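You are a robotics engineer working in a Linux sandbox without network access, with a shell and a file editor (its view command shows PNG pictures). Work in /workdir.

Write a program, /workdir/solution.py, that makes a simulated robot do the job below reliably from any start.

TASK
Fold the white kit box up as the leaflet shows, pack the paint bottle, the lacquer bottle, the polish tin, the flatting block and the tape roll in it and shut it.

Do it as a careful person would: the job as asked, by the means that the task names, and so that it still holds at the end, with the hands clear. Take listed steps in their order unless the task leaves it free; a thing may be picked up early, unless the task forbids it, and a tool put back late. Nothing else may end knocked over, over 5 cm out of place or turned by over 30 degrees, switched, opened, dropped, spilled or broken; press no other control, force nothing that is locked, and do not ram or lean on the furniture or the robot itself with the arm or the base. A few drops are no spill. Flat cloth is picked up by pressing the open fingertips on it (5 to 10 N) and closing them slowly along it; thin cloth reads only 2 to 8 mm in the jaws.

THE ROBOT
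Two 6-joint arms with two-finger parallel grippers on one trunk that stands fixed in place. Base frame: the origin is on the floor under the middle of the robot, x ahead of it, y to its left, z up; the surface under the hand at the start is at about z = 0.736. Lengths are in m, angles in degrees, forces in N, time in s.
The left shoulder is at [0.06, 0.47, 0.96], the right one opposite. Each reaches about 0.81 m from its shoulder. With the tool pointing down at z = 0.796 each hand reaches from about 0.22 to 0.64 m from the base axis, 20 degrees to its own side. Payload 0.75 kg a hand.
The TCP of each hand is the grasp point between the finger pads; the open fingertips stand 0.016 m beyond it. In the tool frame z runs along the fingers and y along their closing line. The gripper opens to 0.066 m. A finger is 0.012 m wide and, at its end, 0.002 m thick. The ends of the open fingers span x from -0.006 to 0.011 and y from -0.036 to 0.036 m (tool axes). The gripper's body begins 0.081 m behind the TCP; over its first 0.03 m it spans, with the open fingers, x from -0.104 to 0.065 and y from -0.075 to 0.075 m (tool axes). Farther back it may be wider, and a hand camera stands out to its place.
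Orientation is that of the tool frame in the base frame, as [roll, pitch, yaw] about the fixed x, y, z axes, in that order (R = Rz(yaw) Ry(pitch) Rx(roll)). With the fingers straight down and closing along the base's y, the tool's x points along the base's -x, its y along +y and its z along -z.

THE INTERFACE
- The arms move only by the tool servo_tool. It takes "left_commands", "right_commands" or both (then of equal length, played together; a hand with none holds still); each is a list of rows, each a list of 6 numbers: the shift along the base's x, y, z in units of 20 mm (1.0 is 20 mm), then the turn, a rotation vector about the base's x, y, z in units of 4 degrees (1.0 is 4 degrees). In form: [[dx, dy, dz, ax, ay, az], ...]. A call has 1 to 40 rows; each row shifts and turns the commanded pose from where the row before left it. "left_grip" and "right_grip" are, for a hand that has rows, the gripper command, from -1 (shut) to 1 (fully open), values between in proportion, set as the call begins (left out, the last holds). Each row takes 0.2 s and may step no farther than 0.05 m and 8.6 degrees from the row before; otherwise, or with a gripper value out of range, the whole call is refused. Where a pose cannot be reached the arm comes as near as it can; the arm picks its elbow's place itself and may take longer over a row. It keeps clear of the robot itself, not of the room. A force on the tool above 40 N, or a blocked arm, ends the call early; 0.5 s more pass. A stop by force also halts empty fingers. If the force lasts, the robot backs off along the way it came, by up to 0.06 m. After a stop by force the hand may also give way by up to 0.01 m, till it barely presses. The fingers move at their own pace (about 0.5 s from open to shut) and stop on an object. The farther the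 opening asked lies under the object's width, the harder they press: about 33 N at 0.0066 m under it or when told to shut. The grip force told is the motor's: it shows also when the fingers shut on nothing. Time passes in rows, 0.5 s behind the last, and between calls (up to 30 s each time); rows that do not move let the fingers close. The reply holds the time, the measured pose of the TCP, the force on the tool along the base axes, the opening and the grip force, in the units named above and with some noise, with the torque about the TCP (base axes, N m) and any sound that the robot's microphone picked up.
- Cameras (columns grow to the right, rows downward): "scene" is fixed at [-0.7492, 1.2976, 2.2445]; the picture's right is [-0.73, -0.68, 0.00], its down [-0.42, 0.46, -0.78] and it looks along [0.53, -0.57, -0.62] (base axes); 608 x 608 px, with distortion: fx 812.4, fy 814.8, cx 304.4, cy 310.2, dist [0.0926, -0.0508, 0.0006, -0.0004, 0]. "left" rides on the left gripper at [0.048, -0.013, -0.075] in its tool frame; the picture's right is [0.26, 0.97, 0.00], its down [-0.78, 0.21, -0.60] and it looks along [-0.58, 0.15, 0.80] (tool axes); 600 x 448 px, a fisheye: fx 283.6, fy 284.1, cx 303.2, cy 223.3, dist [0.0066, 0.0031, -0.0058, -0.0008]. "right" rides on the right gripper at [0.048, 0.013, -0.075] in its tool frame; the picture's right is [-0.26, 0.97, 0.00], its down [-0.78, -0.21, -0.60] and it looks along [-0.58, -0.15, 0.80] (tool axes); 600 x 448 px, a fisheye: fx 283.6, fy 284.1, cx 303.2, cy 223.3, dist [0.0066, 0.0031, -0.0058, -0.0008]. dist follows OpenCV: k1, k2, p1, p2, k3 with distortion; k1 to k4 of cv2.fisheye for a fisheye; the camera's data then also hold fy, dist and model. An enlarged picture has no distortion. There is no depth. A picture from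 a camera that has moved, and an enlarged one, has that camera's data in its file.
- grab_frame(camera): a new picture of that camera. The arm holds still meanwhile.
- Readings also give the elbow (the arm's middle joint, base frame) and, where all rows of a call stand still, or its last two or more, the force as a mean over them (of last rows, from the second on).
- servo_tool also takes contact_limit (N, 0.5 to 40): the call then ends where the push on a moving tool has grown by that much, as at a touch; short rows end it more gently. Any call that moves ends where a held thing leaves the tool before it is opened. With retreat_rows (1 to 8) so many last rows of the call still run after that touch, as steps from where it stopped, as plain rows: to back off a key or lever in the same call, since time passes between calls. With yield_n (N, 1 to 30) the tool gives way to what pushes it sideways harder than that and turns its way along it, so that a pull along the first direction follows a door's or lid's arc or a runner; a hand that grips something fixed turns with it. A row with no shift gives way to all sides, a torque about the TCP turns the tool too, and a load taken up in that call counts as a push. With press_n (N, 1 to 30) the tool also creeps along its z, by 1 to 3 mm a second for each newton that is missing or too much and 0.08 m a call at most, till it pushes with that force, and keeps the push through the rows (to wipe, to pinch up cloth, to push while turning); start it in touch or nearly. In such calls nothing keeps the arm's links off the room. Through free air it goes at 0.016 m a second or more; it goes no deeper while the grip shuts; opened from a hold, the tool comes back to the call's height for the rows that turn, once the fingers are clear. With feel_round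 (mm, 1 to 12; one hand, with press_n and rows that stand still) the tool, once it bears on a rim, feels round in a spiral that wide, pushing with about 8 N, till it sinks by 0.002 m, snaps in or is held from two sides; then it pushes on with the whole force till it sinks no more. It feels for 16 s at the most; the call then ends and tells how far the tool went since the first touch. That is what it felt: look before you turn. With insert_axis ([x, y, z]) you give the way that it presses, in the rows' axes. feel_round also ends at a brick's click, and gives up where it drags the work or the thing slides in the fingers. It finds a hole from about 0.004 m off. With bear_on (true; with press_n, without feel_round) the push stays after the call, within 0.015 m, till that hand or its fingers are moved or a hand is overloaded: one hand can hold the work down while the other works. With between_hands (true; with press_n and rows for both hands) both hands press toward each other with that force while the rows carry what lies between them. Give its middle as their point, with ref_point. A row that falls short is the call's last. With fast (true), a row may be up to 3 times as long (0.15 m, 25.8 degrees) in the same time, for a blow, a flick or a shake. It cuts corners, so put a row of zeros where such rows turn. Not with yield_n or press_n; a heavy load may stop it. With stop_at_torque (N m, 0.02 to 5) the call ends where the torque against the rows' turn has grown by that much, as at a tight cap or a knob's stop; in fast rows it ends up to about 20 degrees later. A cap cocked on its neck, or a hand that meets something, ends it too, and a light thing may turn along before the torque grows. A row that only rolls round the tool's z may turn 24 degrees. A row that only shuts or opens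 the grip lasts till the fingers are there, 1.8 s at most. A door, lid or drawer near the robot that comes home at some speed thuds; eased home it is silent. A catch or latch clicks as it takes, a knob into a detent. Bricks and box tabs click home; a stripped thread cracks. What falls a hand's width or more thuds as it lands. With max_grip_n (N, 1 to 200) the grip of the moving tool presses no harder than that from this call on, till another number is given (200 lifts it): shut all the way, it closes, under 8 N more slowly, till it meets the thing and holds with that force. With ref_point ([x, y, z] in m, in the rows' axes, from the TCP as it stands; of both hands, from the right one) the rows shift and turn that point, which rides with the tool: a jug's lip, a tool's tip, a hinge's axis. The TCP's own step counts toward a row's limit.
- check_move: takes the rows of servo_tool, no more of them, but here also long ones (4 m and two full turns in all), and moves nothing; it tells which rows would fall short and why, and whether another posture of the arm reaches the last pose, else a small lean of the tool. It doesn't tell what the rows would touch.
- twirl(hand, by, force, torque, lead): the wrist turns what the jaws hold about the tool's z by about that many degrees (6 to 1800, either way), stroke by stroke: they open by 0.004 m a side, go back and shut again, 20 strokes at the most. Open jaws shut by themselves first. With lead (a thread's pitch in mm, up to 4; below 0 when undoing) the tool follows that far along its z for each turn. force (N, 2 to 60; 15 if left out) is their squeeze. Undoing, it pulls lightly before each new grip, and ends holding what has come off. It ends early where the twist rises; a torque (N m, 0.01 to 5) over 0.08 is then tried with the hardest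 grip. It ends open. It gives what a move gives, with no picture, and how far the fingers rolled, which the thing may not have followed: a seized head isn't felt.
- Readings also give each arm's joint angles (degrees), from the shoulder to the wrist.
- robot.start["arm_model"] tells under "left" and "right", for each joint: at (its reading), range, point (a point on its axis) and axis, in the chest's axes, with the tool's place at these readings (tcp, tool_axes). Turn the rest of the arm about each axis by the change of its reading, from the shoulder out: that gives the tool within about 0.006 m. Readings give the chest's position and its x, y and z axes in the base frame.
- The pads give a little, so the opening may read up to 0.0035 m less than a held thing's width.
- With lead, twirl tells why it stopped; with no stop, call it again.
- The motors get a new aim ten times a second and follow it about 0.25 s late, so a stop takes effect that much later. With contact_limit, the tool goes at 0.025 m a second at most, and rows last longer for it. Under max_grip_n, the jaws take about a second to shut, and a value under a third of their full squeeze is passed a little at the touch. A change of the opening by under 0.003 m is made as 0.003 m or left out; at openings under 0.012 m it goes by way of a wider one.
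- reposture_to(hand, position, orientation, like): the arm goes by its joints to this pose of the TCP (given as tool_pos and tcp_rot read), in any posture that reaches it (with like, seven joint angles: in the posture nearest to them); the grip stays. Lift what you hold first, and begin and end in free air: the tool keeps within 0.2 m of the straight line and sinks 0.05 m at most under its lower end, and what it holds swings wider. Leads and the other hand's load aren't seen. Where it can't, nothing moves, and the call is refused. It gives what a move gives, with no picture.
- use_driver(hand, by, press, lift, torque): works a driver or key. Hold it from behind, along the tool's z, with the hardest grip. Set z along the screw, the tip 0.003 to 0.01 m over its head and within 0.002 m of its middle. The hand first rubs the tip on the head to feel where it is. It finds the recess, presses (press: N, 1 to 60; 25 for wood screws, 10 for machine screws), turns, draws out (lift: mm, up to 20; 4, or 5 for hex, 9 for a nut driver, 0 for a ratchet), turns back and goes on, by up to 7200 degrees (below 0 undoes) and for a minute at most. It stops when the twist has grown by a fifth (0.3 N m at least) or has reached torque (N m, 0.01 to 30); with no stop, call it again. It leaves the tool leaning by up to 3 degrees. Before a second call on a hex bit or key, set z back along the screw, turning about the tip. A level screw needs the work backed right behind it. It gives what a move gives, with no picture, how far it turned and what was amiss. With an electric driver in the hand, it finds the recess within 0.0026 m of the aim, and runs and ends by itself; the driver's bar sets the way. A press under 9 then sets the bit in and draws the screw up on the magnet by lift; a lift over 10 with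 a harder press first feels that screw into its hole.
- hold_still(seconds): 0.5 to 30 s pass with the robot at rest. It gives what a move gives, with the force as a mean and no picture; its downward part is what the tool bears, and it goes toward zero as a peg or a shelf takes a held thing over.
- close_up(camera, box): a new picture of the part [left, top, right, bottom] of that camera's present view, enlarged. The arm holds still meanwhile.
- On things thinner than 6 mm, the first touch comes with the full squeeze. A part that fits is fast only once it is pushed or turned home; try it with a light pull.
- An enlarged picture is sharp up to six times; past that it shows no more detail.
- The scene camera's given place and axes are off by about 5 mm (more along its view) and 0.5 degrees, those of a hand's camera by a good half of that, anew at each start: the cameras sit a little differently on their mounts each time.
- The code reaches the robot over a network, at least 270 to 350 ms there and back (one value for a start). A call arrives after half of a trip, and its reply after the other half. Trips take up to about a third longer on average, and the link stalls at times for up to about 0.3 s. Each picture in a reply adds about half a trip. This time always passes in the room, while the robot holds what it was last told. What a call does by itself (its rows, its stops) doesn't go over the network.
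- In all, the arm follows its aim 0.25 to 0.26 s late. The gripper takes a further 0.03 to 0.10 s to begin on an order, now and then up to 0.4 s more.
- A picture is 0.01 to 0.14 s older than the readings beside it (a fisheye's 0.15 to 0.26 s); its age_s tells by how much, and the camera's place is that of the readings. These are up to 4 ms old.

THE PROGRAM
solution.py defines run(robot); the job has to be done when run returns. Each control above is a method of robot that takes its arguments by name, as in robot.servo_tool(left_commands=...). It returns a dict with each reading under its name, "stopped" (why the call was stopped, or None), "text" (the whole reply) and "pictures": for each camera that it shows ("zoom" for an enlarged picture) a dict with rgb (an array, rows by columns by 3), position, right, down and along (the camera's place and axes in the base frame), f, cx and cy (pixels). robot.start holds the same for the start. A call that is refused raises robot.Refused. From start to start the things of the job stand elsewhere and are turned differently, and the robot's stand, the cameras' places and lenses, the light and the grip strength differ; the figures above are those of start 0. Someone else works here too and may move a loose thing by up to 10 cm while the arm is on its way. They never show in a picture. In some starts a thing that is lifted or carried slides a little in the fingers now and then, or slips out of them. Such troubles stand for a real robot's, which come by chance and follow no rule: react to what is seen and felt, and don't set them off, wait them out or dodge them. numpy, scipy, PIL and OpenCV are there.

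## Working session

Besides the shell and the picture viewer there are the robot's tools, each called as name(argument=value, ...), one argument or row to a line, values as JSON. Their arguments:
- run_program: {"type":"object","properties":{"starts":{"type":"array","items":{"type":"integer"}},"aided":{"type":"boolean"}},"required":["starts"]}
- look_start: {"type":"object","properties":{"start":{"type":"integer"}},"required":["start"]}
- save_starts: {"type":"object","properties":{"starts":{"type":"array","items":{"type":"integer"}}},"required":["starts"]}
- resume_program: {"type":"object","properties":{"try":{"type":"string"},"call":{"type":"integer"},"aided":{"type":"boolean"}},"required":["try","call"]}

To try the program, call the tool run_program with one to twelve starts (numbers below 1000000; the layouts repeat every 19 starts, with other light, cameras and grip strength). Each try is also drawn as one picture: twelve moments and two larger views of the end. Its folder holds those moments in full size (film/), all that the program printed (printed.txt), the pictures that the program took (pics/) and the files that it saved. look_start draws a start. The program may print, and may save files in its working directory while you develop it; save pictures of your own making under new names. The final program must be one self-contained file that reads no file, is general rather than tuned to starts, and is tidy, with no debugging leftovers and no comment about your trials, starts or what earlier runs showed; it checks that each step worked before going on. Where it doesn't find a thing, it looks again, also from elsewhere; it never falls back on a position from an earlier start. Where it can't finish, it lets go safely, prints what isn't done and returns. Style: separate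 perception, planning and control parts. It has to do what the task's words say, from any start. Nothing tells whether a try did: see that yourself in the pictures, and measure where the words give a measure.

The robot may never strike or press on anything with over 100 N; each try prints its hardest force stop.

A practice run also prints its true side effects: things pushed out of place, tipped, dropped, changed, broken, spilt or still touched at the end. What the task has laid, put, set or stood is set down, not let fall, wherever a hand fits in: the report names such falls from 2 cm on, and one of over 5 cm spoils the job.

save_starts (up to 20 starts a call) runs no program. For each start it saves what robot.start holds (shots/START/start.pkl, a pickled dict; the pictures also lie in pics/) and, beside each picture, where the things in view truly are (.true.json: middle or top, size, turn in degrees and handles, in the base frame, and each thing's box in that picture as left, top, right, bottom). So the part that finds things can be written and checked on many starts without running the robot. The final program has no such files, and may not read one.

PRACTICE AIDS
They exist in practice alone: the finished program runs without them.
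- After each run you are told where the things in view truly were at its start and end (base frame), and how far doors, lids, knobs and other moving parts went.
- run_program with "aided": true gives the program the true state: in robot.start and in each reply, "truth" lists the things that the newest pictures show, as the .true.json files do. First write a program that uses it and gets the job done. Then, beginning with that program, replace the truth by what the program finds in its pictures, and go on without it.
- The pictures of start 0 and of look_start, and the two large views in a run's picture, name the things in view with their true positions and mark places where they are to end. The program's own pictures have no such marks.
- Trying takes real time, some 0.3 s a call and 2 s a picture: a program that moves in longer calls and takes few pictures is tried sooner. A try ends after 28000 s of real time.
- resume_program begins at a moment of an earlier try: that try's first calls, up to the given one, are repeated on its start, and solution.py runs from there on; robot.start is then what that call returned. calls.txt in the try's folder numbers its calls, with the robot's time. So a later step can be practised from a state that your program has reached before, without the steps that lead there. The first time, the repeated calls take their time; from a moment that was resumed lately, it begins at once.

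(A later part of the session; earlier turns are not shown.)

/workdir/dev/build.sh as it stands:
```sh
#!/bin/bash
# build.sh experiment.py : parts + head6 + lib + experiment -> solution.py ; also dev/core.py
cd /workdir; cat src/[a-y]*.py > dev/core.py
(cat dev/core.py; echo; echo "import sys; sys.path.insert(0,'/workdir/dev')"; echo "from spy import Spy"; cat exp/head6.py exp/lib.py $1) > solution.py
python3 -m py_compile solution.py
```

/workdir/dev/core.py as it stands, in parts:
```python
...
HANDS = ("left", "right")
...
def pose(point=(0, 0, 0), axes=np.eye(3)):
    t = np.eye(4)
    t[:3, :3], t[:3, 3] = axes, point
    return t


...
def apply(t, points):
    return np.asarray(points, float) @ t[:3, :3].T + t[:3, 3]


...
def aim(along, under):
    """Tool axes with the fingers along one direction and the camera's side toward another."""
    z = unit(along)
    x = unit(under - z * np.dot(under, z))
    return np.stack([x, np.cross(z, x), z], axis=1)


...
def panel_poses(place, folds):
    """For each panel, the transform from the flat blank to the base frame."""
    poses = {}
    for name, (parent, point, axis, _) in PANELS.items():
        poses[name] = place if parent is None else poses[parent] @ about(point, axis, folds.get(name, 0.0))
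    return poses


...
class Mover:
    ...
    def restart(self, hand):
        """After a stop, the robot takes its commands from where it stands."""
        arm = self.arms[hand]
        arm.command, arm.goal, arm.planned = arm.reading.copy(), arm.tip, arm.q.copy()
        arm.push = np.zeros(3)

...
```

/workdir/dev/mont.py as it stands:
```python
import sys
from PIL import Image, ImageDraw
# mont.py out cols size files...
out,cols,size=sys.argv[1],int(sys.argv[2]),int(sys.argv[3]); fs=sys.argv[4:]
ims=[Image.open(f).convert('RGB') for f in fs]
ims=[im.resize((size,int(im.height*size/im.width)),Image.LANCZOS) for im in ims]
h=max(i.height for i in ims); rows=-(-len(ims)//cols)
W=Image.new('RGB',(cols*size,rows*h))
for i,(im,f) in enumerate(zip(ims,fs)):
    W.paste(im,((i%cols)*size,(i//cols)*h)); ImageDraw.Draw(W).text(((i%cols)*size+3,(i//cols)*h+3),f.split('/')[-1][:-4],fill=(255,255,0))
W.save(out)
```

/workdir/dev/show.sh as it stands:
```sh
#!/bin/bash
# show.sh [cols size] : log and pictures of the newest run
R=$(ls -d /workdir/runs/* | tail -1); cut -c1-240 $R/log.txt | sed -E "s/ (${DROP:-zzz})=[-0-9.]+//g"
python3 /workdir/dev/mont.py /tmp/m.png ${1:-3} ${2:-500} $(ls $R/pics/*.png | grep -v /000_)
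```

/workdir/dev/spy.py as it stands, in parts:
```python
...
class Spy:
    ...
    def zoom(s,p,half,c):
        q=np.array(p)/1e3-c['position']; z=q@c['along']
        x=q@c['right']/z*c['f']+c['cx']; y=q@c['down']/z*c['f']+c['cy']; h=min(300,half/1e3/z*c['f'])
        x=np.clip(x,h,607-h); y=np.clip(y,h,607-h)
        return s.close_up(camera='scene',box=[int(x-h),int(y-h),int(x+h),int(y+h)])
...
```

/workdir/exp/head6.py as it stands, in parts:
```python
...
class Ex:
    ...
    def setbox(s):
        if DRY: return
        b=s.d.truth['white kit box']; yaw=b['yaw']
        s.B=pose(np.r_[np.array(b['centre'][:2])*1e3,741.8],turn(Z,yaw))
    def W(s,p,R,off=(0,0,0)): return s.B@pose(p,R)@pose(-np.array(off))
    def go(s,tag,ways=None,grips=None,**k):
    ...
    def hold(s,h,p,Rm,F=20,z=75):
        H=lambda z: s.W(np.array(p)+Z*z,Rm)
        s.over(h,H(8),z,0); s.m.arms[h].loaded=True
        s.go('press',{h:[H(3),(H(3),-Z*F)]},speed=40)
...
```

```bash
cd /workdir && DROP='lfe|rfe|iw|wt|ls|rs|fw' dev/show.sh 3 500
```

```text
201 over r [-1 19 6] e[-1 -1 -2] F[ -9 -10 6] w0 | lbe=87.3 lid=0.9 lf=93.7 rbe=88.2 box [401, -31, 742] 0 0
202 press r [ 0 20 5] e[0 0 2] F[-1 0 22] w0 | lbe=87.3 lid=0.9 lf=93.6 rbe=88.2 box [401, -31, 742] 0 0
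203 lift l [ 3 200 199] e[3 0 1] F[-14 10 -7] w2 | bw=49.3 lbe=87.3 lid=10.1 lf=37.8 rbe=88.2 box [402, -31, 742] 0 0
204 lift l [ 1 115 231] e[ 1 -1 3] F[-16 19 -14] w2 | bw=75.3 lbe=88.4 lid=7.8 lf=18.7 rbe=88.4 box [402, -31, 742] 0 0
205 lift l [ 1 86 234] e[ 1 -2 2] F[-3 6 2] w2 | bw=81.0 lbe=88.9 lid=11.3 lf=2.8 rbe=88.9 box [402, -31, 742] 0 0
208 lower l [ 2 275 93] e[ 2 -1 2] F[ 5 -5 3] w2 | bw=21.4 lbe=87.6 lid=-0.9 lf=101.2 rbe=88.6 box [402, -31, 742] 0 0
209 open l [ 1 277 92] e[1 1 1] F[ 2 -1 4] w30 | bw=22.3 lbe=87.6 lid=-0.9 lf=78.8 rbe=88.6 box [402, -31, 742] 0 0
210 back l [ 0 259 121] e[2 2 1] F[ 1 2 -6] w30 | bw=31.2 lbe=87.6 lid=-0.9 lf=75.1 rbe=88.6 box [402, -31, 742] 0 0
213 over l [ 0 326 40] e[-1 4 -1] F[-10 5 6] w3 | bw=5.1 lbe=87.4 lf=65.7 rbe=88.5 box [397, -22, 742] -1 0
215 over r [ -1 -84 59] e[-1 0 1] F[1 1 5] w0 | bw=6.8 llw=100.4 lid=-3.7 lf=43.3 rlw=97.9 box [400, -36, 742] -1 0
216 press r [ -1 -85 52] e[-1 -1 -1] F[ 9 5 19] w0 | bw=6.8 llw=100.4 lid=-3.5 lf=42.8 rlw=97.9 box [400, -36, 742] -1 0
   # 18 stopped in row 4 (left hand): the held thing left the tool; the commanded pose is now the measured one ['stopped in row 4 (left hand): the held thing left the tool; the commanded pose is now the measured one']
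217 p20 STOP l [ 0 277 41] e[0 0 0] F[-1 1 0] w0 | bw=2.2 llw=100.4 lid=-3.0 lf=104.4 rlw=97.9 box [400, -36, 742] -1 0
```

View /tmp/m.png

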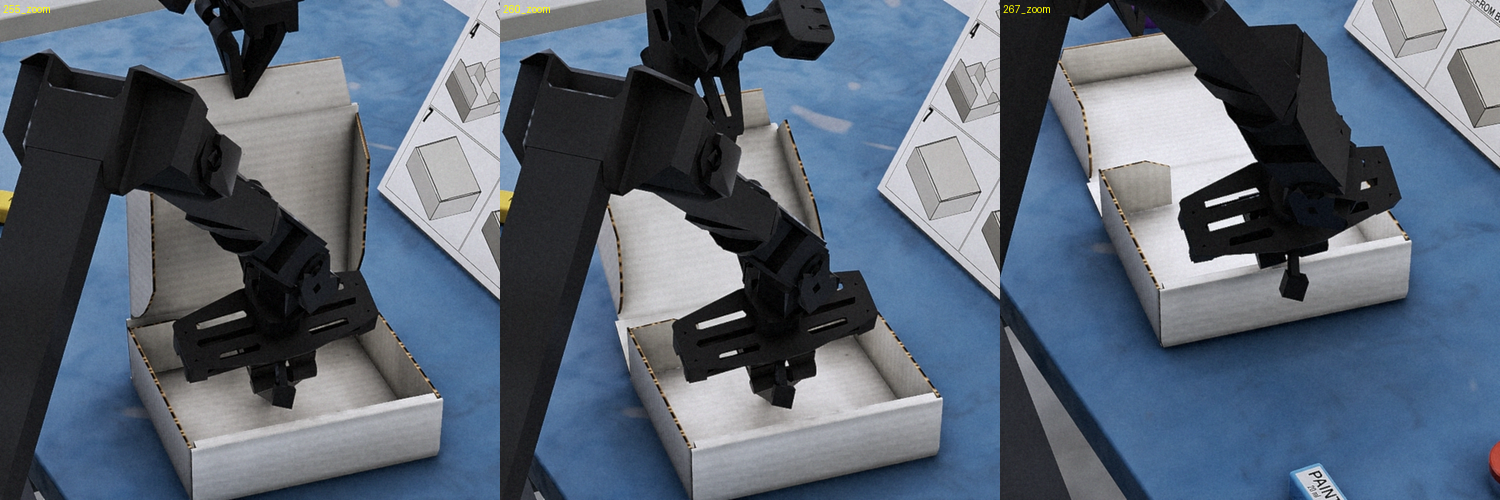

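```bash
cd /workdir && cat > exp/e17.py <<'EOF'
RESUME=(45,217)
def main(e):
    A=e.m.arms; W=e.W; e.setbox()
    for h in HANDS: e.m.restart(h)
    e.hold(R,[0,-84,50],aim([0.1,0.8,-1],-Y),15)
    e.go('away',{L:pose(Y*50)@A[L].tip}); e.zoom([0,150,50],200); e.d.hold_still(seconds=5); e.go('x',{L:A[L].goal})
    RL=aim([0.05,-0.6,-1],-X)
    def on(name,b,l,p,f=100): return apply(panel_poses(np.eye(4),{'back':b,'lid':l,'flap':f})[name],p)
    K=lambda b,l,o=0: W(on('lid',b,l,[0,302,-1.5])+Y*o,aim([0.05,-1.1,-1],-X),(0,-14,-30))
    e.go('low',{L:W([0,330,8],RL)}); e.go('low',{L:W([0,295,8],RL)})
    for b in (20,35,50,65):
        e.go('p%d'%b,{L:[K(a,0) for a in range(15,b+1,5)]},speed=80)
        e.go('rel',{L:K(12,0)})
EOF
dev/build.sh exp/e17.py
```

```text
(no output)
```

resume_program(
  try="045_start6",
  call=217,
  aided=true,
)

```text
start 6: the program ran to its end; ended at 600 s after 17 calls; force stops 0; side effects: kit box roll is still touched; picture: runs/046_start6/film.png
truly, at the start (base frame, m): white kit box middle [0.39, -0.05, 0.742], turned 0.0 degrees; paint bottle middle [0.35, -0.336, 0.751], turned -85.0 degrees; white kit box inside top [0.39, -0.049, 0.743], turned 0.0 degrees; lacquer bottle middle [0.384, -0.455, 0.751], turned -91.0 degrees; polish tin middle [0.49, -0.34, 0.75], turned 131.0 degrees; flatting block middle [0.283, 0.336, 0.75], turned -37.0 degrees; tape roll middle [0.444, 0.369, 0.749], turned 100.0 degrees; white kit box back wall middle [0.39, 0.062, 0.742], turned to -0.0 degrees (shut 90.0, open 0.0); white kit box left back ear middle [0.268, 0.062, 0.742], turned to 0.0 degrees (shut 90.0, open 0.0); white kit box lid middle [0.39, 0.169, 0.742], turned to 0.0 degrees (shut 90.0, open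 0.0); white kit box left lid wing middle [0.279, 0.172, 0.742], turned to 0.0 degrees (shut 90.0, open 0.0); white kit box left side middle [0.268, -0.05, 0.742], turned to 0.0 degrees (shut 90.0, open 0.0); white kit box right back ear middle [0.512, 0.061, 0.742], turned to 0.0 degrees (shut 90.0, open 0.0); white kit box right lid wing middle [0.502, 0.172, 0.742], turned to 0.0 degrees (shut 90.0, open 0.0); white kit box left front ear middle [0.268, -0.163, 0.742], turned to -0.0 degrees (shut 90.0, open 0.0); white kit box right side middle [0.512, -0.05, 0.742], turned to 0.0 degrees (shut 90.0, open 0.0)
truly, at the end (base frame, m): white kit box middle [0.401, -0.041, 0.742], turned -1.0 degrees; paint bottle middle [0.35, -0.336, 0.751], turned -85.0 degrees; lacquer bottle middle [0.384, -0.455, 0.751], turned -91.0 degrees; polish tin middle [0.49, -0.34, 0.75], turned 131.0 degrees; flatting block middle [0.283, 0.336, 0.75], turned -37.0 degrees; tape roll middle [0.444, 0.369, 0.749], turned 100.0 degrees; white kit box wall top middle [0.399, -0.124, 0.793], turned to 81.5 degrees (shut 90.0, open 0.0); white kit box lid flap middle [0.407, 0.274, 0.757], turned to 46.5 degrees (shut 90.0, open 0.0); white kit box inner wall middle [0.399, -0.121, 0.769], turned to 97.6 degrees (shut 90.0, open 0.0); white kit box front wall middle [0.399, -0.128, 0.768], turned to 90.1 degrees (shut 90.0, open 0.0); white kit box lid middle [0.405, 0.178, 0.743], turned to -2.4 degrees (shut 90.0, open 0.0); white kit box right lid wing middle [0.494, 0.18, 0.762], turned to 97.9 degrees (shut 90.0, open 0.0); white kit box left lid wing middle [0.316, 0.183, 0.762], turned to 100.3 degrees (shut 90.0, open 0.0); white kit box left side middle [0.304, -0.039, 0.768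], turned to 88.8 degrees (shut 90.0, open 0.0); white kit box right side middle [0.498, -0.043, 0.768], turned to 88.8 degrees (shut 90.0, open 0.0); white kit box left back ear middle [0.334, 0.045, 0.768], turned to 87.3 degrees (shut 90.0, open 0.0)
truly, parts that move: white kit box back wall turns from 90 (shut) to 0 (open) degrees: -0 at the start, -0 to 81.3 on the way, 6.4 at the end; white kit box left back ear turns from 90 (shut) to 0 (open) degrees: 0 at the start, 0 to 88.9 on the way, 87.3 at the end; white kit box lid turns from 90 (shut) to 0 (open) degrees: 0 at the start, -3.7 to 11.3 on the way, -2.4 at the end; white kit box left lid wing turns from 90 (shut) to 0 (open) degrees: 0 at the start, 0 to 100.4 on the way, 100.3 at the end; white kit box left side turns from 90 (shut) to 0 (open) degrees: 0 at the start, 0 to 88.8 on the way, 88.8 at the end; white kit box right back ear turns from 90 (shut) to 0 (open) degrees: 0 at the start, 0 to 88.9 on the way, 88.4 at the end; white kit box right lid wing turns from 90 (shut) to 0 (open) degrees: 0 at the start, 0 to 97.9 on the way, 97.9 at the end; white kit box left front ear turns from 90 (shut) to 0 (open) degrees: -0 at the start, -0 to -0 on the way, -0 at the end
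```

```bash
cd /workdir && DROP='lfe|rfe|iw|wt|ls|rs|fw|lbe|rbe|llw|rlw' dev/show.sh 3 500
```

```text
219 over r [ 2 -82 62] e[2 2 4] F[-2 -1 5] w0 | bw=1.1 lid=-2.6 lf=97.7 box [400, -41, 743] -1 1
220 press r [ 1 -83 57] e[1 1 4] F[ 6 3 18] w0 | bw=2.2 lid=-2.6 lf=97.5 box [400, -41, 742] -1 0
221 away l [ 2 340 48] e[ 6 -1 7] F[ 9 -2 -9] w0 | bw=2.2 lid=-2.6 lf=46.6 box [400, -41, 742] -1 0
224 x l [ 2 340 48] e[ 6 -1 7] F[ 9 -1 -9] w0 | bw=2.3 lid=-2.6 lf=46.5 box [400, -41, 742] -1 0
225 low l [ 4 330 14] e[4 0 6] F[-9 4 5] w0 | bw=2.3 lid=-2.6 lf=46.5 box [400, -41, 742] -1 0
226 low l [ 5 298 13] e[5 3 5] F[-9 6 5] w0 | bw=2.2 lid=-2.5 lf=86.1 box [400, -41, 742] -1 0
227 p20 l [ 6 277 48] e[5 1 6] F[10 0 -8] w0 | bw=3.4 lid=-1.6 lf=112.4 box [401, -41, 742] -1 0
228 rel l [ 5 273 36] e[ 4 -12 23] F[-21 1 32] w0 | bw=2.3 lid=-2.4 lf=95.4 box [401, -41, 742] -1 0
229 p35 l [ 5 250 98] e[ 4 -1 7] F[ 0 0 -8] w0 | bw=2.3 lid=-2.4 lf=46.5 box [401, -41, 742] -1 0
230 rel l [ 4 284 19] e[ 3 -1 6] F[-7 0 6] w0 | bw=2.3 lid=-2.4 lf=46.5 box [401, -41, 742] -1 0
231 p50 l [ 6 212 141] e[ 5 -1 7] F[ 1 2 -8] w0 | bw=2.3 lid=-2.4 lf=46.5 box [401, -41, 742] -1 0
232 rel l [ 5 283 19] e[ 4 -2 6] F[-9 0 5] w0 | bw=2.3 lid=-2.4 lf=46.5 box [401, -41, 742] -1 0
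233 p65 l [ 5 166 174] e[4 0 9] F[-6 5 -1] w0 | bw=2.3 lid=-2.4 box [401, -41, 742] -1 0
234 rel l [ 4 284 18] e[ 3 -1 5] F[-2 0 4] w0 | bw=2.3 lid=-2.4 lf=46.5 box [401, -41, 742] -1 0
```

```bash
cd /workdir && ls && wc -l src/* exp/* dev/*
```

```text
__pycache__
dev
exp
pics
runs
shots
solution.py
src
start0
    126 src/a_base.py
     79 src/b1_box.py
     49 src/b2_see.py
    140 src/c_control.py
     21 exp/cal.py
     44 exp/e1.py
     41 exp/e10.py
     19 exp/e11.py
     20 exp/e12.py
     10 exp/e13.py
     12 exp/e14.py
     20 exp/e15.py
     29 exp/e16.py
     13 exp/e17.py
     58 exp/e2.py
     51 exp/e3.py
     50 exp/e4.py
     54 exp/e5.py
     54 exp/e6.py
     74 exp/e7.py
     43 exp/e8.py
     44 exp/e9.py
     59 exp/head6.py
     64 exp/lib.py
      0 dev/__pycache__
      5 dev/build.sh
     46 dev/calfit.py
     18 dev/calmodel.py
    394 dev/core.py
     58 dev/dry.py
     22 dev/geom.py
     17 dev/id.py
     28 dev/id2.py
     18 dev/id3.py
     30 dev/kin.py
     19 dev/lay.py
     70 dev/lib0.py
     11 dev/mont.py
      9 dev/rect.py
      4 dev/show.sh
     68 dev/solid.py
     32 dev/spy.py
     16 dev/top.py
   2039 totalwc: dev/__pycache__: Is a directory
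```

```bash
cd /workdir && cat src/a_base.py src/b1_box.py src/b2_see.py src/c_control.py
```

```text
import cv2
import numpy as np
from scipy.spatial.transform import Rotation

# ============================================================== geometry helpers
# Lengths are in millimetres; poses are 4 x 4 matrices.

X, Y, Z = np.eye(3)
HANDS = ("left", "right")


def unit(v):
    v = np.asarray(v, float)
    return v / np.linalg.norm(v, axis=-1, keepdims=True)


def from_rotvec(v):
    return cv2.Rodrigues(np.asarray(v, float))[0]


def to_rotvec(m):
    return Rotation.from_matrix(m).as_rotvec()


def turn(axis, degrees):
    return from_rotvec(unit(axis) * np.radians(degrees))


def pose(point=(0, 0, 0), axes=np.eye(3)):
    t = np.eye(4)
    t[:3, :3], t[:3, 3] = axes, point
    return t


def inverse(t):
    return pose(-t[:3, :3].T @ t[:3, 3], t[:3, :3].T)


def apply(t, points):
    return np.asarray(points, float) @ t[:3, :3].T + t[:3, 3]


def about(point, axis, degrees):
    r = turn(axis, degrees)
    return pose(point - r @ point, r)


def gap(a, b):
    """Shift (mm) and rotation vector (rad) that lead from pose a to pose b."""
    return b[:3, 3] - a[:3, 3], to_rotvec(b[:3, :3] @ a[:3, :3].T)


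def blend(a, b, share):
    shift, spin = gap(a, b)
    return pose(a[:3, 3] + shift * share, from_rotvec(spin * share) @ a[:3, :3])


def wrap(degrees, period=360.0):
    return (degrees + period / 2) % period - period / 2


# ============================================================== arm model

SHOULDER = {"left": np.array([60.0, 470.0, 960.0]), "right": np.array([60.0, -470.0, 960.0])}
READ_SIGN = {"left": np.array([-1, 1, 1, -1, 1, -1]), "right": np.ones(6)}
JOINT_LOW = np.radians([-175, -104, 2, -175, -105, -175])
JOINT_HIGH = np.radians([175, 70, 178, 175, 126, 175])
UPPER_ARM = np.array([59.55, 0.0, 300.0])
FOREARM, WRIST_TO_TCP = 300.0, 199.74
TIP = pose((3.0, 0.0, 16.0))  # the point between the fingertips, in the tool frame


def chain(hand, q):
    """The tip's pose, and a point on and the direction of each joint's axis."""
    r1 = from_rotvec(Z * q[0])
    elbow = SHOULDER[hand] + r1 @ from_rotvec(Y * q[1]) @ UPPER_ARM
    r3 = r1 @ from_rotvec(Y * (q[1] + q[2] - np.pi / 2))
    wrist = elbow + r3[:, 0] * FOREARM
    r4 = r3 @ from_rotvec(X * q[3])
    r5 = r4 @ from_rotvec(Y * q[4])
    r = r5 @ from_rotvec(X * q[5]) @ turn(Y, 90)
    points = np.array([SHOULDER[hand], SHOULDER[hand], elbow, wrist, wrist, wrist])
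    axes = np.array([Z, r1[:, 1], r1[:, 1], r3[:, 0], r4[:, 1], r5[:, 0]])
    return pose(wrist + r[:, 2] * WRIST_TO_TCP, r) @ TIP, points, axes


def forward(hand, q):
    return chain(hand, q)[0]


def wrist_of(tip):
    return apply(tip, -TIP[:3, 3] - Z * WRIST_TO_TCP)


def joints_for(hand, tip):
    """Joint angles for a tip pose (elbow up, wrist bent down); stretched if it is too far."""
    w = wrist_of(tip) - SHOULDER[hand]
    heading, reach, span = np.arctan2(w[1], w[0]), np.hypot(w[0], w[1]), np.linalg.norm(w)
    upper = np.linalg.norm(UPPER_ARM)
    rise = np.arctan2(w[2], reach) + np.arccos(min(1.0, (upper**2 + span**2 - FOREARM**2) / (2 * upper * span)))
    shoulder = np.pi / 2 - rise - np.arctan2(UPPER_ARM[0], UPPER_ARM[2])
    pitch = np.arctan2(upper * np.sin(rise) - w[2], reach - upper * np.cos(rise))
    m = (from_rotvec(Z * heading) @ from_rotvec(Y * pitch)).T @ tip[:3, :3] @ turn(Y, -90)
    return np.array([heading, shoulder, pitch - shoulder + np.pi / 2, np.arctan2(m[1, 0], -m[2, 0]),
                     np.arccos(np.clip(m[0, 0], -1, 1)), np.arctan2(m[0, 1], m[0, 2])])


def gravity_torque(hand, q):
    """The torque of the arm's own weight about each joint, in N m."""
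    tip, points, axes = chain(hand, q)
    _, shoulder, elbow, wrist = points[:4]
    links = ((0.93, shoulder + 0.7 * (elbow - shoulder), 2), (0.9, elbow + 0.65 * (wrist - elbow), 3),
             (0.7, wrist + tip[:3, :3] @ (-20, 0, 100), 6))
    return sum(np.cross(axes, middle - points)[:, 2] * -0.00981 * mass * (np.arange(6) < joints)
               for mass, middle, joints in links)


def sag(hand, q):
    return np.radians([0, 0.12, 0.15, 0.85, 0.65, 0]) * gravity_torque(hand, q)


def aim(along, under):
    """Tool axes with the fingers along one direction and the camera's side toward another."""
    z = unit(along)
    x = unit(under - z * np.dot(under, z))
    return np.stack([x, np.cross(z, x), z], axis=1)


# ============================================================== box model
# Box frame: x across the base, y from the front wall toward the lid, z up from the card's middle plane.
# A panel is given as it lies in the flat blank; "+" and "-" name the panels at positive and negative x.

CARD = 3.0


def mirrored(half):
    return half + [(-x, y) for x, y in reversed(half)]


def make_panels():
    """name: (parent, a point on the crease, the crease's axis, outline)."""
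    panels = {
        "base": (None, None, None, mirrored([(96.5, -86.5), (96.5, 86.5)])),
        "front": ("base", (0, -86.5), -X, mirrored([(98, -137.7), (98, -86.5)])),
        "rim": ("front", (0, -137.7), -X, mirrored([(93.7, -144.5), (94, -137.7)])),
        "inner": ("rim", (0, -144.5), -X, mirrored([(36, -194.5), (37.5, -197.5), (69.5, -197.5), (71, -194.5),
                                                    (90.5, -194.5), (93.7, -144.5)])),
        "back": ("base", (0, 86.5), X, mirrored([(96.5, 86.5), (96.5, 137.4)])),
        "lid": ("back", (0, 137.4), X, mirrored([(92, 137.4), (92, 300.4)])),
        "flap": ("lid", (0, 300.4), X, mirrored([(86.7, 300.4), (75.5, 342)])),
    }
    for s, sign in ((1, "+"), (-1, "-")):
        outlines = {
            "side": ("base", (96.5, 0), -s * Y, [(96.5, -83.5), (147.3, -83.5), (147.3, 83.5), (96.5, 83.5)]),
            "front ear": ("side" + sign, (0, -83), -X,
                          [(99.8, -144.3), (135.5, -144.3), (145.3, -124.5), (145.3, -83), (99.8, -83)]),
            "back ear": ("side" + sign, (0, 83), X,
                         [(99.8, 83), (145.5, 83), (145.5, 121), (135.5, 140.3), (99.8, 140.3)]),
            "wing": ("lid", (92, 0), -s * Y, [(92, 143.3), (100, 144), (108, 149), (117, 159), (126, 173),
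                                              (134.5, 190), (134.5, 277), (92, 293)]),
        }
        for name, (parent, point, axis, outline) in outlines.items():
            panels[name + sign] = (parent, (s * point[0], point[1]), axis, [(s * x, y) for x, y in outline][::s])
    return {n: (parent, None if p is None else np.r_[p, 0.0], axis, np.array(outline, float))
            for n, (parent, p, axis, outline) in panels.items()}


PANELS = make_panels()


def panel_poses(place, folds):
    """For each panel, the transform from the flat blank to the base frame."""
    poses = {}
    for name, (parent, point, axis, _) in PANELS.items():
        poses[name] = place if parent is None else poses[parent] @ about(point, axis, folds.get(name, 0.0))
    return poses


def inside(outline, points):
    """Which of the points lie within the polygon."""
    a, b = outline, np.roll(outline, -1, axis=0)
    x, y = points[:, :1], points[:, 1:2]
    crossing = a[:, 0] + (y - a[:, 1]) * (b[:, 0] - a[:, 0]) / (b[:, 1] - a[:, 1] + 1e-9)
    return (((a[:, 1] > y) != (b[:, 1] > y)) & (x < crossing)).sum(axis=1) % 2 == 1


def make_edges(spacing=3.0):
    """For each panel, points along its cut edges and the outward normals there."""
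    edges = {}
    for name, (_, _, _, outline) in PANELS.items():
        points, normals = [], []
        for a, b in zip(outline, np.roll(outline, -1, axis=0)):
            count = int(np.linalg.norm(b - a) / spacing)
            for share in (np.arange(count) + 0.5) / count if count > 1 else []:
                points.append(np.r_[a + (b - a) * share, 0])
                normals.append(np.cross(unit(np.r_[b - a, 0]), Z))
        points, normals = np.array(points), np.array(normals)
        free = ~np.any([inside(p[3], points + normals * 0.8) for p in PANELS.values()], axis=0)
        edges[name] = points[free], normals[free]
    slots = np.array([(s * x, y, 0) for s in (1, -1) for x in np.arange(38, 70, spacing) for y in (-83.3, -79.0)])
    edges["base"] = slots, np.outer(np.where(slots[:, 1] < -81, 1, -1), Y)
    return edges


EDGES = make_edges()


# ============================================================== perception

class View:
    """A picture and the model of the camera that took it."""

    def __init__(self, picture):
        self.rgb = np.asarray(picture["rgb"], np.float32)
        u, _, vt = np.linalg.svd(np.stack([picture[k] for k in ("right", "down", "along")], axis=1))
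        self.place = pose(np.array(picture["position"]) * 1000, u @ vt)
        self.focal = np.array([picture["f"], picture.get("fy", picture["f"])])
        self.middle = np.array([picture["cx"], picture["cy"]])
        self.model = picture.get("model")
        self.dist = np.array(picture.get("dist", np.zeros(5)), float)

    def project(self, points, place=None):
        p = apply(inverse(self.place if place is None else place), points)
        k = self.dist
        if self.model == "fisheye":
            r = np.linalg.norm(p[..., :2], axis=-1, keepdims=True) + 1e-9
            t = np.arctan2(r, p[..., 2:])
            t2 = np.minimum(t * t, 1.7)
            flat = p[..., :2] / r * t * (1 + t2 * (k[0] + t2 * (k[1] + t2 * (k[2] + t2 * k[3]))))
        else:
            flat = p[..., :2] / np.maximum(p[..., 2:], 1e-3)
            x, y = flat[..., 0], flat[..., 1]
            r2 = np.minimum(x * x + y * y, 1.0)
            skew = np.stack([2 * k[2] * x * y + k[3] * (r2 + 2 * x * x), k[2] * (r2 + 2 * y * y) + 2 * k[3] * x * y], -1)
            flat = flat * (1 + r2 * (k[0] + r2 * (k[1] + r2 * k[4])))[..., None] + skew
        return flat * self.focal + self.middle

    def rays(self, pixels):
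        """Unit directions of these pixels in the base frame."""
        matrix = np.array([[self.focal[0], 0, self.middle[0]], [0, self.focal[1], self.middle[1]], [0, 0, 1]])
        undistort = cv2.fisheye.undistortPoints if self.model == "fisheye" else cv2.undistortPoints
        flat = undistort(np.asarray(pixels, float).reshape(-1, 1, 2), matrix, self.dist)[:, 0]
        return unit(np.c_[flat, np.ones(len(flat))]) @ self.place[:3, :3].T

    def shows(self, pixels, margin=2):
        rows, columns = self.rgb.shape[:2]
        ok = np.all((pixels > margin) & (pixels < (columns - 1 - margin, rows - 1 - margin)), axis=-1)
        if self.model == "fisheye":
            ok &= np.linalg.norm(pixels - self.middle, axis=-1) < 300 - margin
        return ok

    def sample(self, pixels, image=None):
        grid = np.asarray(pixels, np.float32)
        return cv2.remap(self.rgb if image is None else image, grid[..., 0], grid[..., 1], cv2.INTER_LINEAR)


# ============================================================== control

FULL_OPEN = 66.0
GIVE = np.radians([0.3, 0.48, 0.25, 0, 0, 0])  # a joint's lag for each N m of its motor
STIFFNESS = np.array([130, 265, 227, 100, 150, 50])  # N m a radian, against what the tip touches
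LAG_RISING = np.radians([0.1, 0.95, 0.38, 0.1, 0.1, 0.1])  # how far a joint trails its aim
LAG_FALLING = np.radians([0.1, 1.5, 0.42, 0.1, 0.1, 0.1])


class Arm:
    """What is known of one arm: readings, the last command, and how both differ from the truth."""

    def __init__(self, name, reply):
        self.name = name
        self.read(reply)
        self.command = forward(name, self.q - sag(name, self.q))
        self.lead = np.zeros(6)
        self.planned = self.q.copy()
        self.correction = lambda q: np.eye(4)
        self.goal = self.reading.copy()
        self.push = np.zeros(3)
        self.loaded = False

    def read(self, reply):
        get = lambda key: np.array(reply[f"{self.name}_{key}"], float)
        axes = Rotation.from_euler("xyz", get("tcp_rot"), degrees=True).as_matrix()
        self.reading = pose(get("tool_pos") * 1000, axes) @ TIP
        self.q = joints_for(self.name, self.reading)
        self.force = get("mean force" if f"{self.name}_mean force" in reply else "ft_force")
        self.width = float(get("width")) * 1000

    @property
    def tip(self):
        return self.reading @ self.correction(self.q)

    def solve(self, tip):
        """The joint readings at which the tip truly has this pose."""
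        q = joints_for(self.name, tip)
        for _ in range(2):
            q = joints_for(self.name, tip @ inverse(self.correction(q)))
        return q

    def learn_drift(self):
        """In free air, the motors' torque tells where their aim really lies."""
        _, points, axes = chain(self.name, self.q)
        lag = -GIVE * (np.cross(axes, points[4] - points) @ self.force) / 1000
        self.lead[1:3] = lag[1:3]
        self.command = blend(self.command, forward(self.name, self.q + self.lead - sag(self.name, self.q)), 0.3)
        self.planned = self.q.copy()

    def command_for(self, tip, push):
        """The pose to command so that the tip, held back by friction, arrives here and pushes with this force."""
        q = self.solve(tip)
        _, points, axes = chain(self.name, q)
        q = q + np.cross(axes, tip[:3, 3] - points) @ push / 1000 / STIFFNESS
        step = q - self.planned
        share = np.clip(np.abs(step) / np.radians(0.1), 0, 1)
        self.lead += share * (np.where(step > 0, LAG_RISING, -LAG_FALLING) - self.lead)
        self.planned = q
        margin = np.radians(0.5)
        return forward(self.name, np.clip(q + self.lead - sag(self.name, q), JOINT_LOW + margin, JOINT_HIGH - margin))


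class Stopped(Exception):
    """A move was cut short by the robot."""


class Mover:
    """Turns tip poses into servo rows."""

    def __init__(self, robot):
        self.robot = robot
        self.arms = {h: Arm(h, robot.start) for h in HANDS}
        self.heard = []

    def move(self, ways=None, grips=None, speed=120.0, rest=1, **options):
        """Lead each hand through its tip poses, in step with the other one."""
        ways = {h: w if isinstance(w, list) else [w] for h, w in (ways or {}).items()}
        grips = grips or {}
        hands = [h for h in HANDS if h in ways or h in grips]
        rows = []
        for k in range(max(map(len, ways.values()), default=0)):
            stops = {h: w[k] if isinstance(w[k], tuple) else (w[k], np.zeros(3)) for h, w in ways.items() if k < len(w)}
            legs = {h: (self.arms[h].goal, stop[0]) for h, stop in stops.items()}
            gaps = [gap(*leg) for leg in legs.values()]
            count = int(max(max(np.linalg.norm(s) / (speed * 0.2), np.degrees(np.linalg.norm(r)) / 6.5)
                            for s, r in gaps)) + 1
            for i in range(1, count + 1):
                pushes = {h: self.arms[h].push + (stop[1] - self.arms[h].push) * i / count for h, stop in stops.items()}
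                rows += self.rows_to({h: self.arms[h].command_for(blend(*leg, i / count), pushes[h])
                                      for h, leg in legs.items()})
            for h, stop in stops.items():
                self.arms[h].goal, self.arms[h].push = stop
        rows += [{}] * rest
        for h, width in grips.items():
            options[f"{h}_grip"] = float(np.clip(2 * width / FULL_OPEN - 1, -1, 1))
        for k in range(0, len(rows), 40):
            commands = {f"{h}_commands": [row.get(h, [0.0] * 6) for row in rows[k:k + 40]] for h in hands}
            reply = self.robot.servo_tool(**commands, **options)
            self.take(reply)
            if reply["stopped"]:
                for h in HANDS:
                    self.restart(h)
                raise Stopped(reply["stopped"])
        for h in ways:
            if not self.arms[h].loaded:
                self.arms[h].learn_drift()

    def rows_to(self, commands):
        to_tcp = inverse(TIP)
        gaps = {h: gap(self.arms[h].command @ to_tcp, c @ to_tcp) for h, c in commands.items()}
        count = int(max(max(np.linalg.norm(s) / 49, np.degrees(np.linalg.norm(r)) / 8.5) for s, r in gaps.values())) + 1
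        for h, c in commands.items():
            self.arms[h].command = c
        return [{h: (np.r_[s / 20, np.degrees(r) / 4] / count).tolist() for h, (s, r) in gaps.items()}] * count

    def take(self, reply):
        for arm in self.arms.values():
            arm.read(reply)

    def restart(self, hand):
        """After a stop, the robot takes its commands from where it stands."""
        arm = self.arms[hand]
        arm.command, arm.goal, arm.planned = arm.reading.copy(), arm.tip, arm.q.copy()
        arm.push = np.zeros(3)

    def settle(self, hand, tolerance=1.5, tries=3):
        arm = self.arms[hand]
        for _ in range(tries):
            if np.linalg.norm(gap(arm.tip, arm.goal)[0]) < tolerance:
                break
            self.move({hand: arm.goal})

    def swing(self, hand, tip):
        """Tip poses that lead to this one with all joints turning evenly."""
        a, b = joints_for(hand, self.arms[hand].goal), joints_for(hand, tip)
        count = int(np.degrees(np.abs(b - a).max()) / 25) + 1
        return [forward(hand, a + (b - a) * k / count) for k in range(1, count)] + [tip]
```

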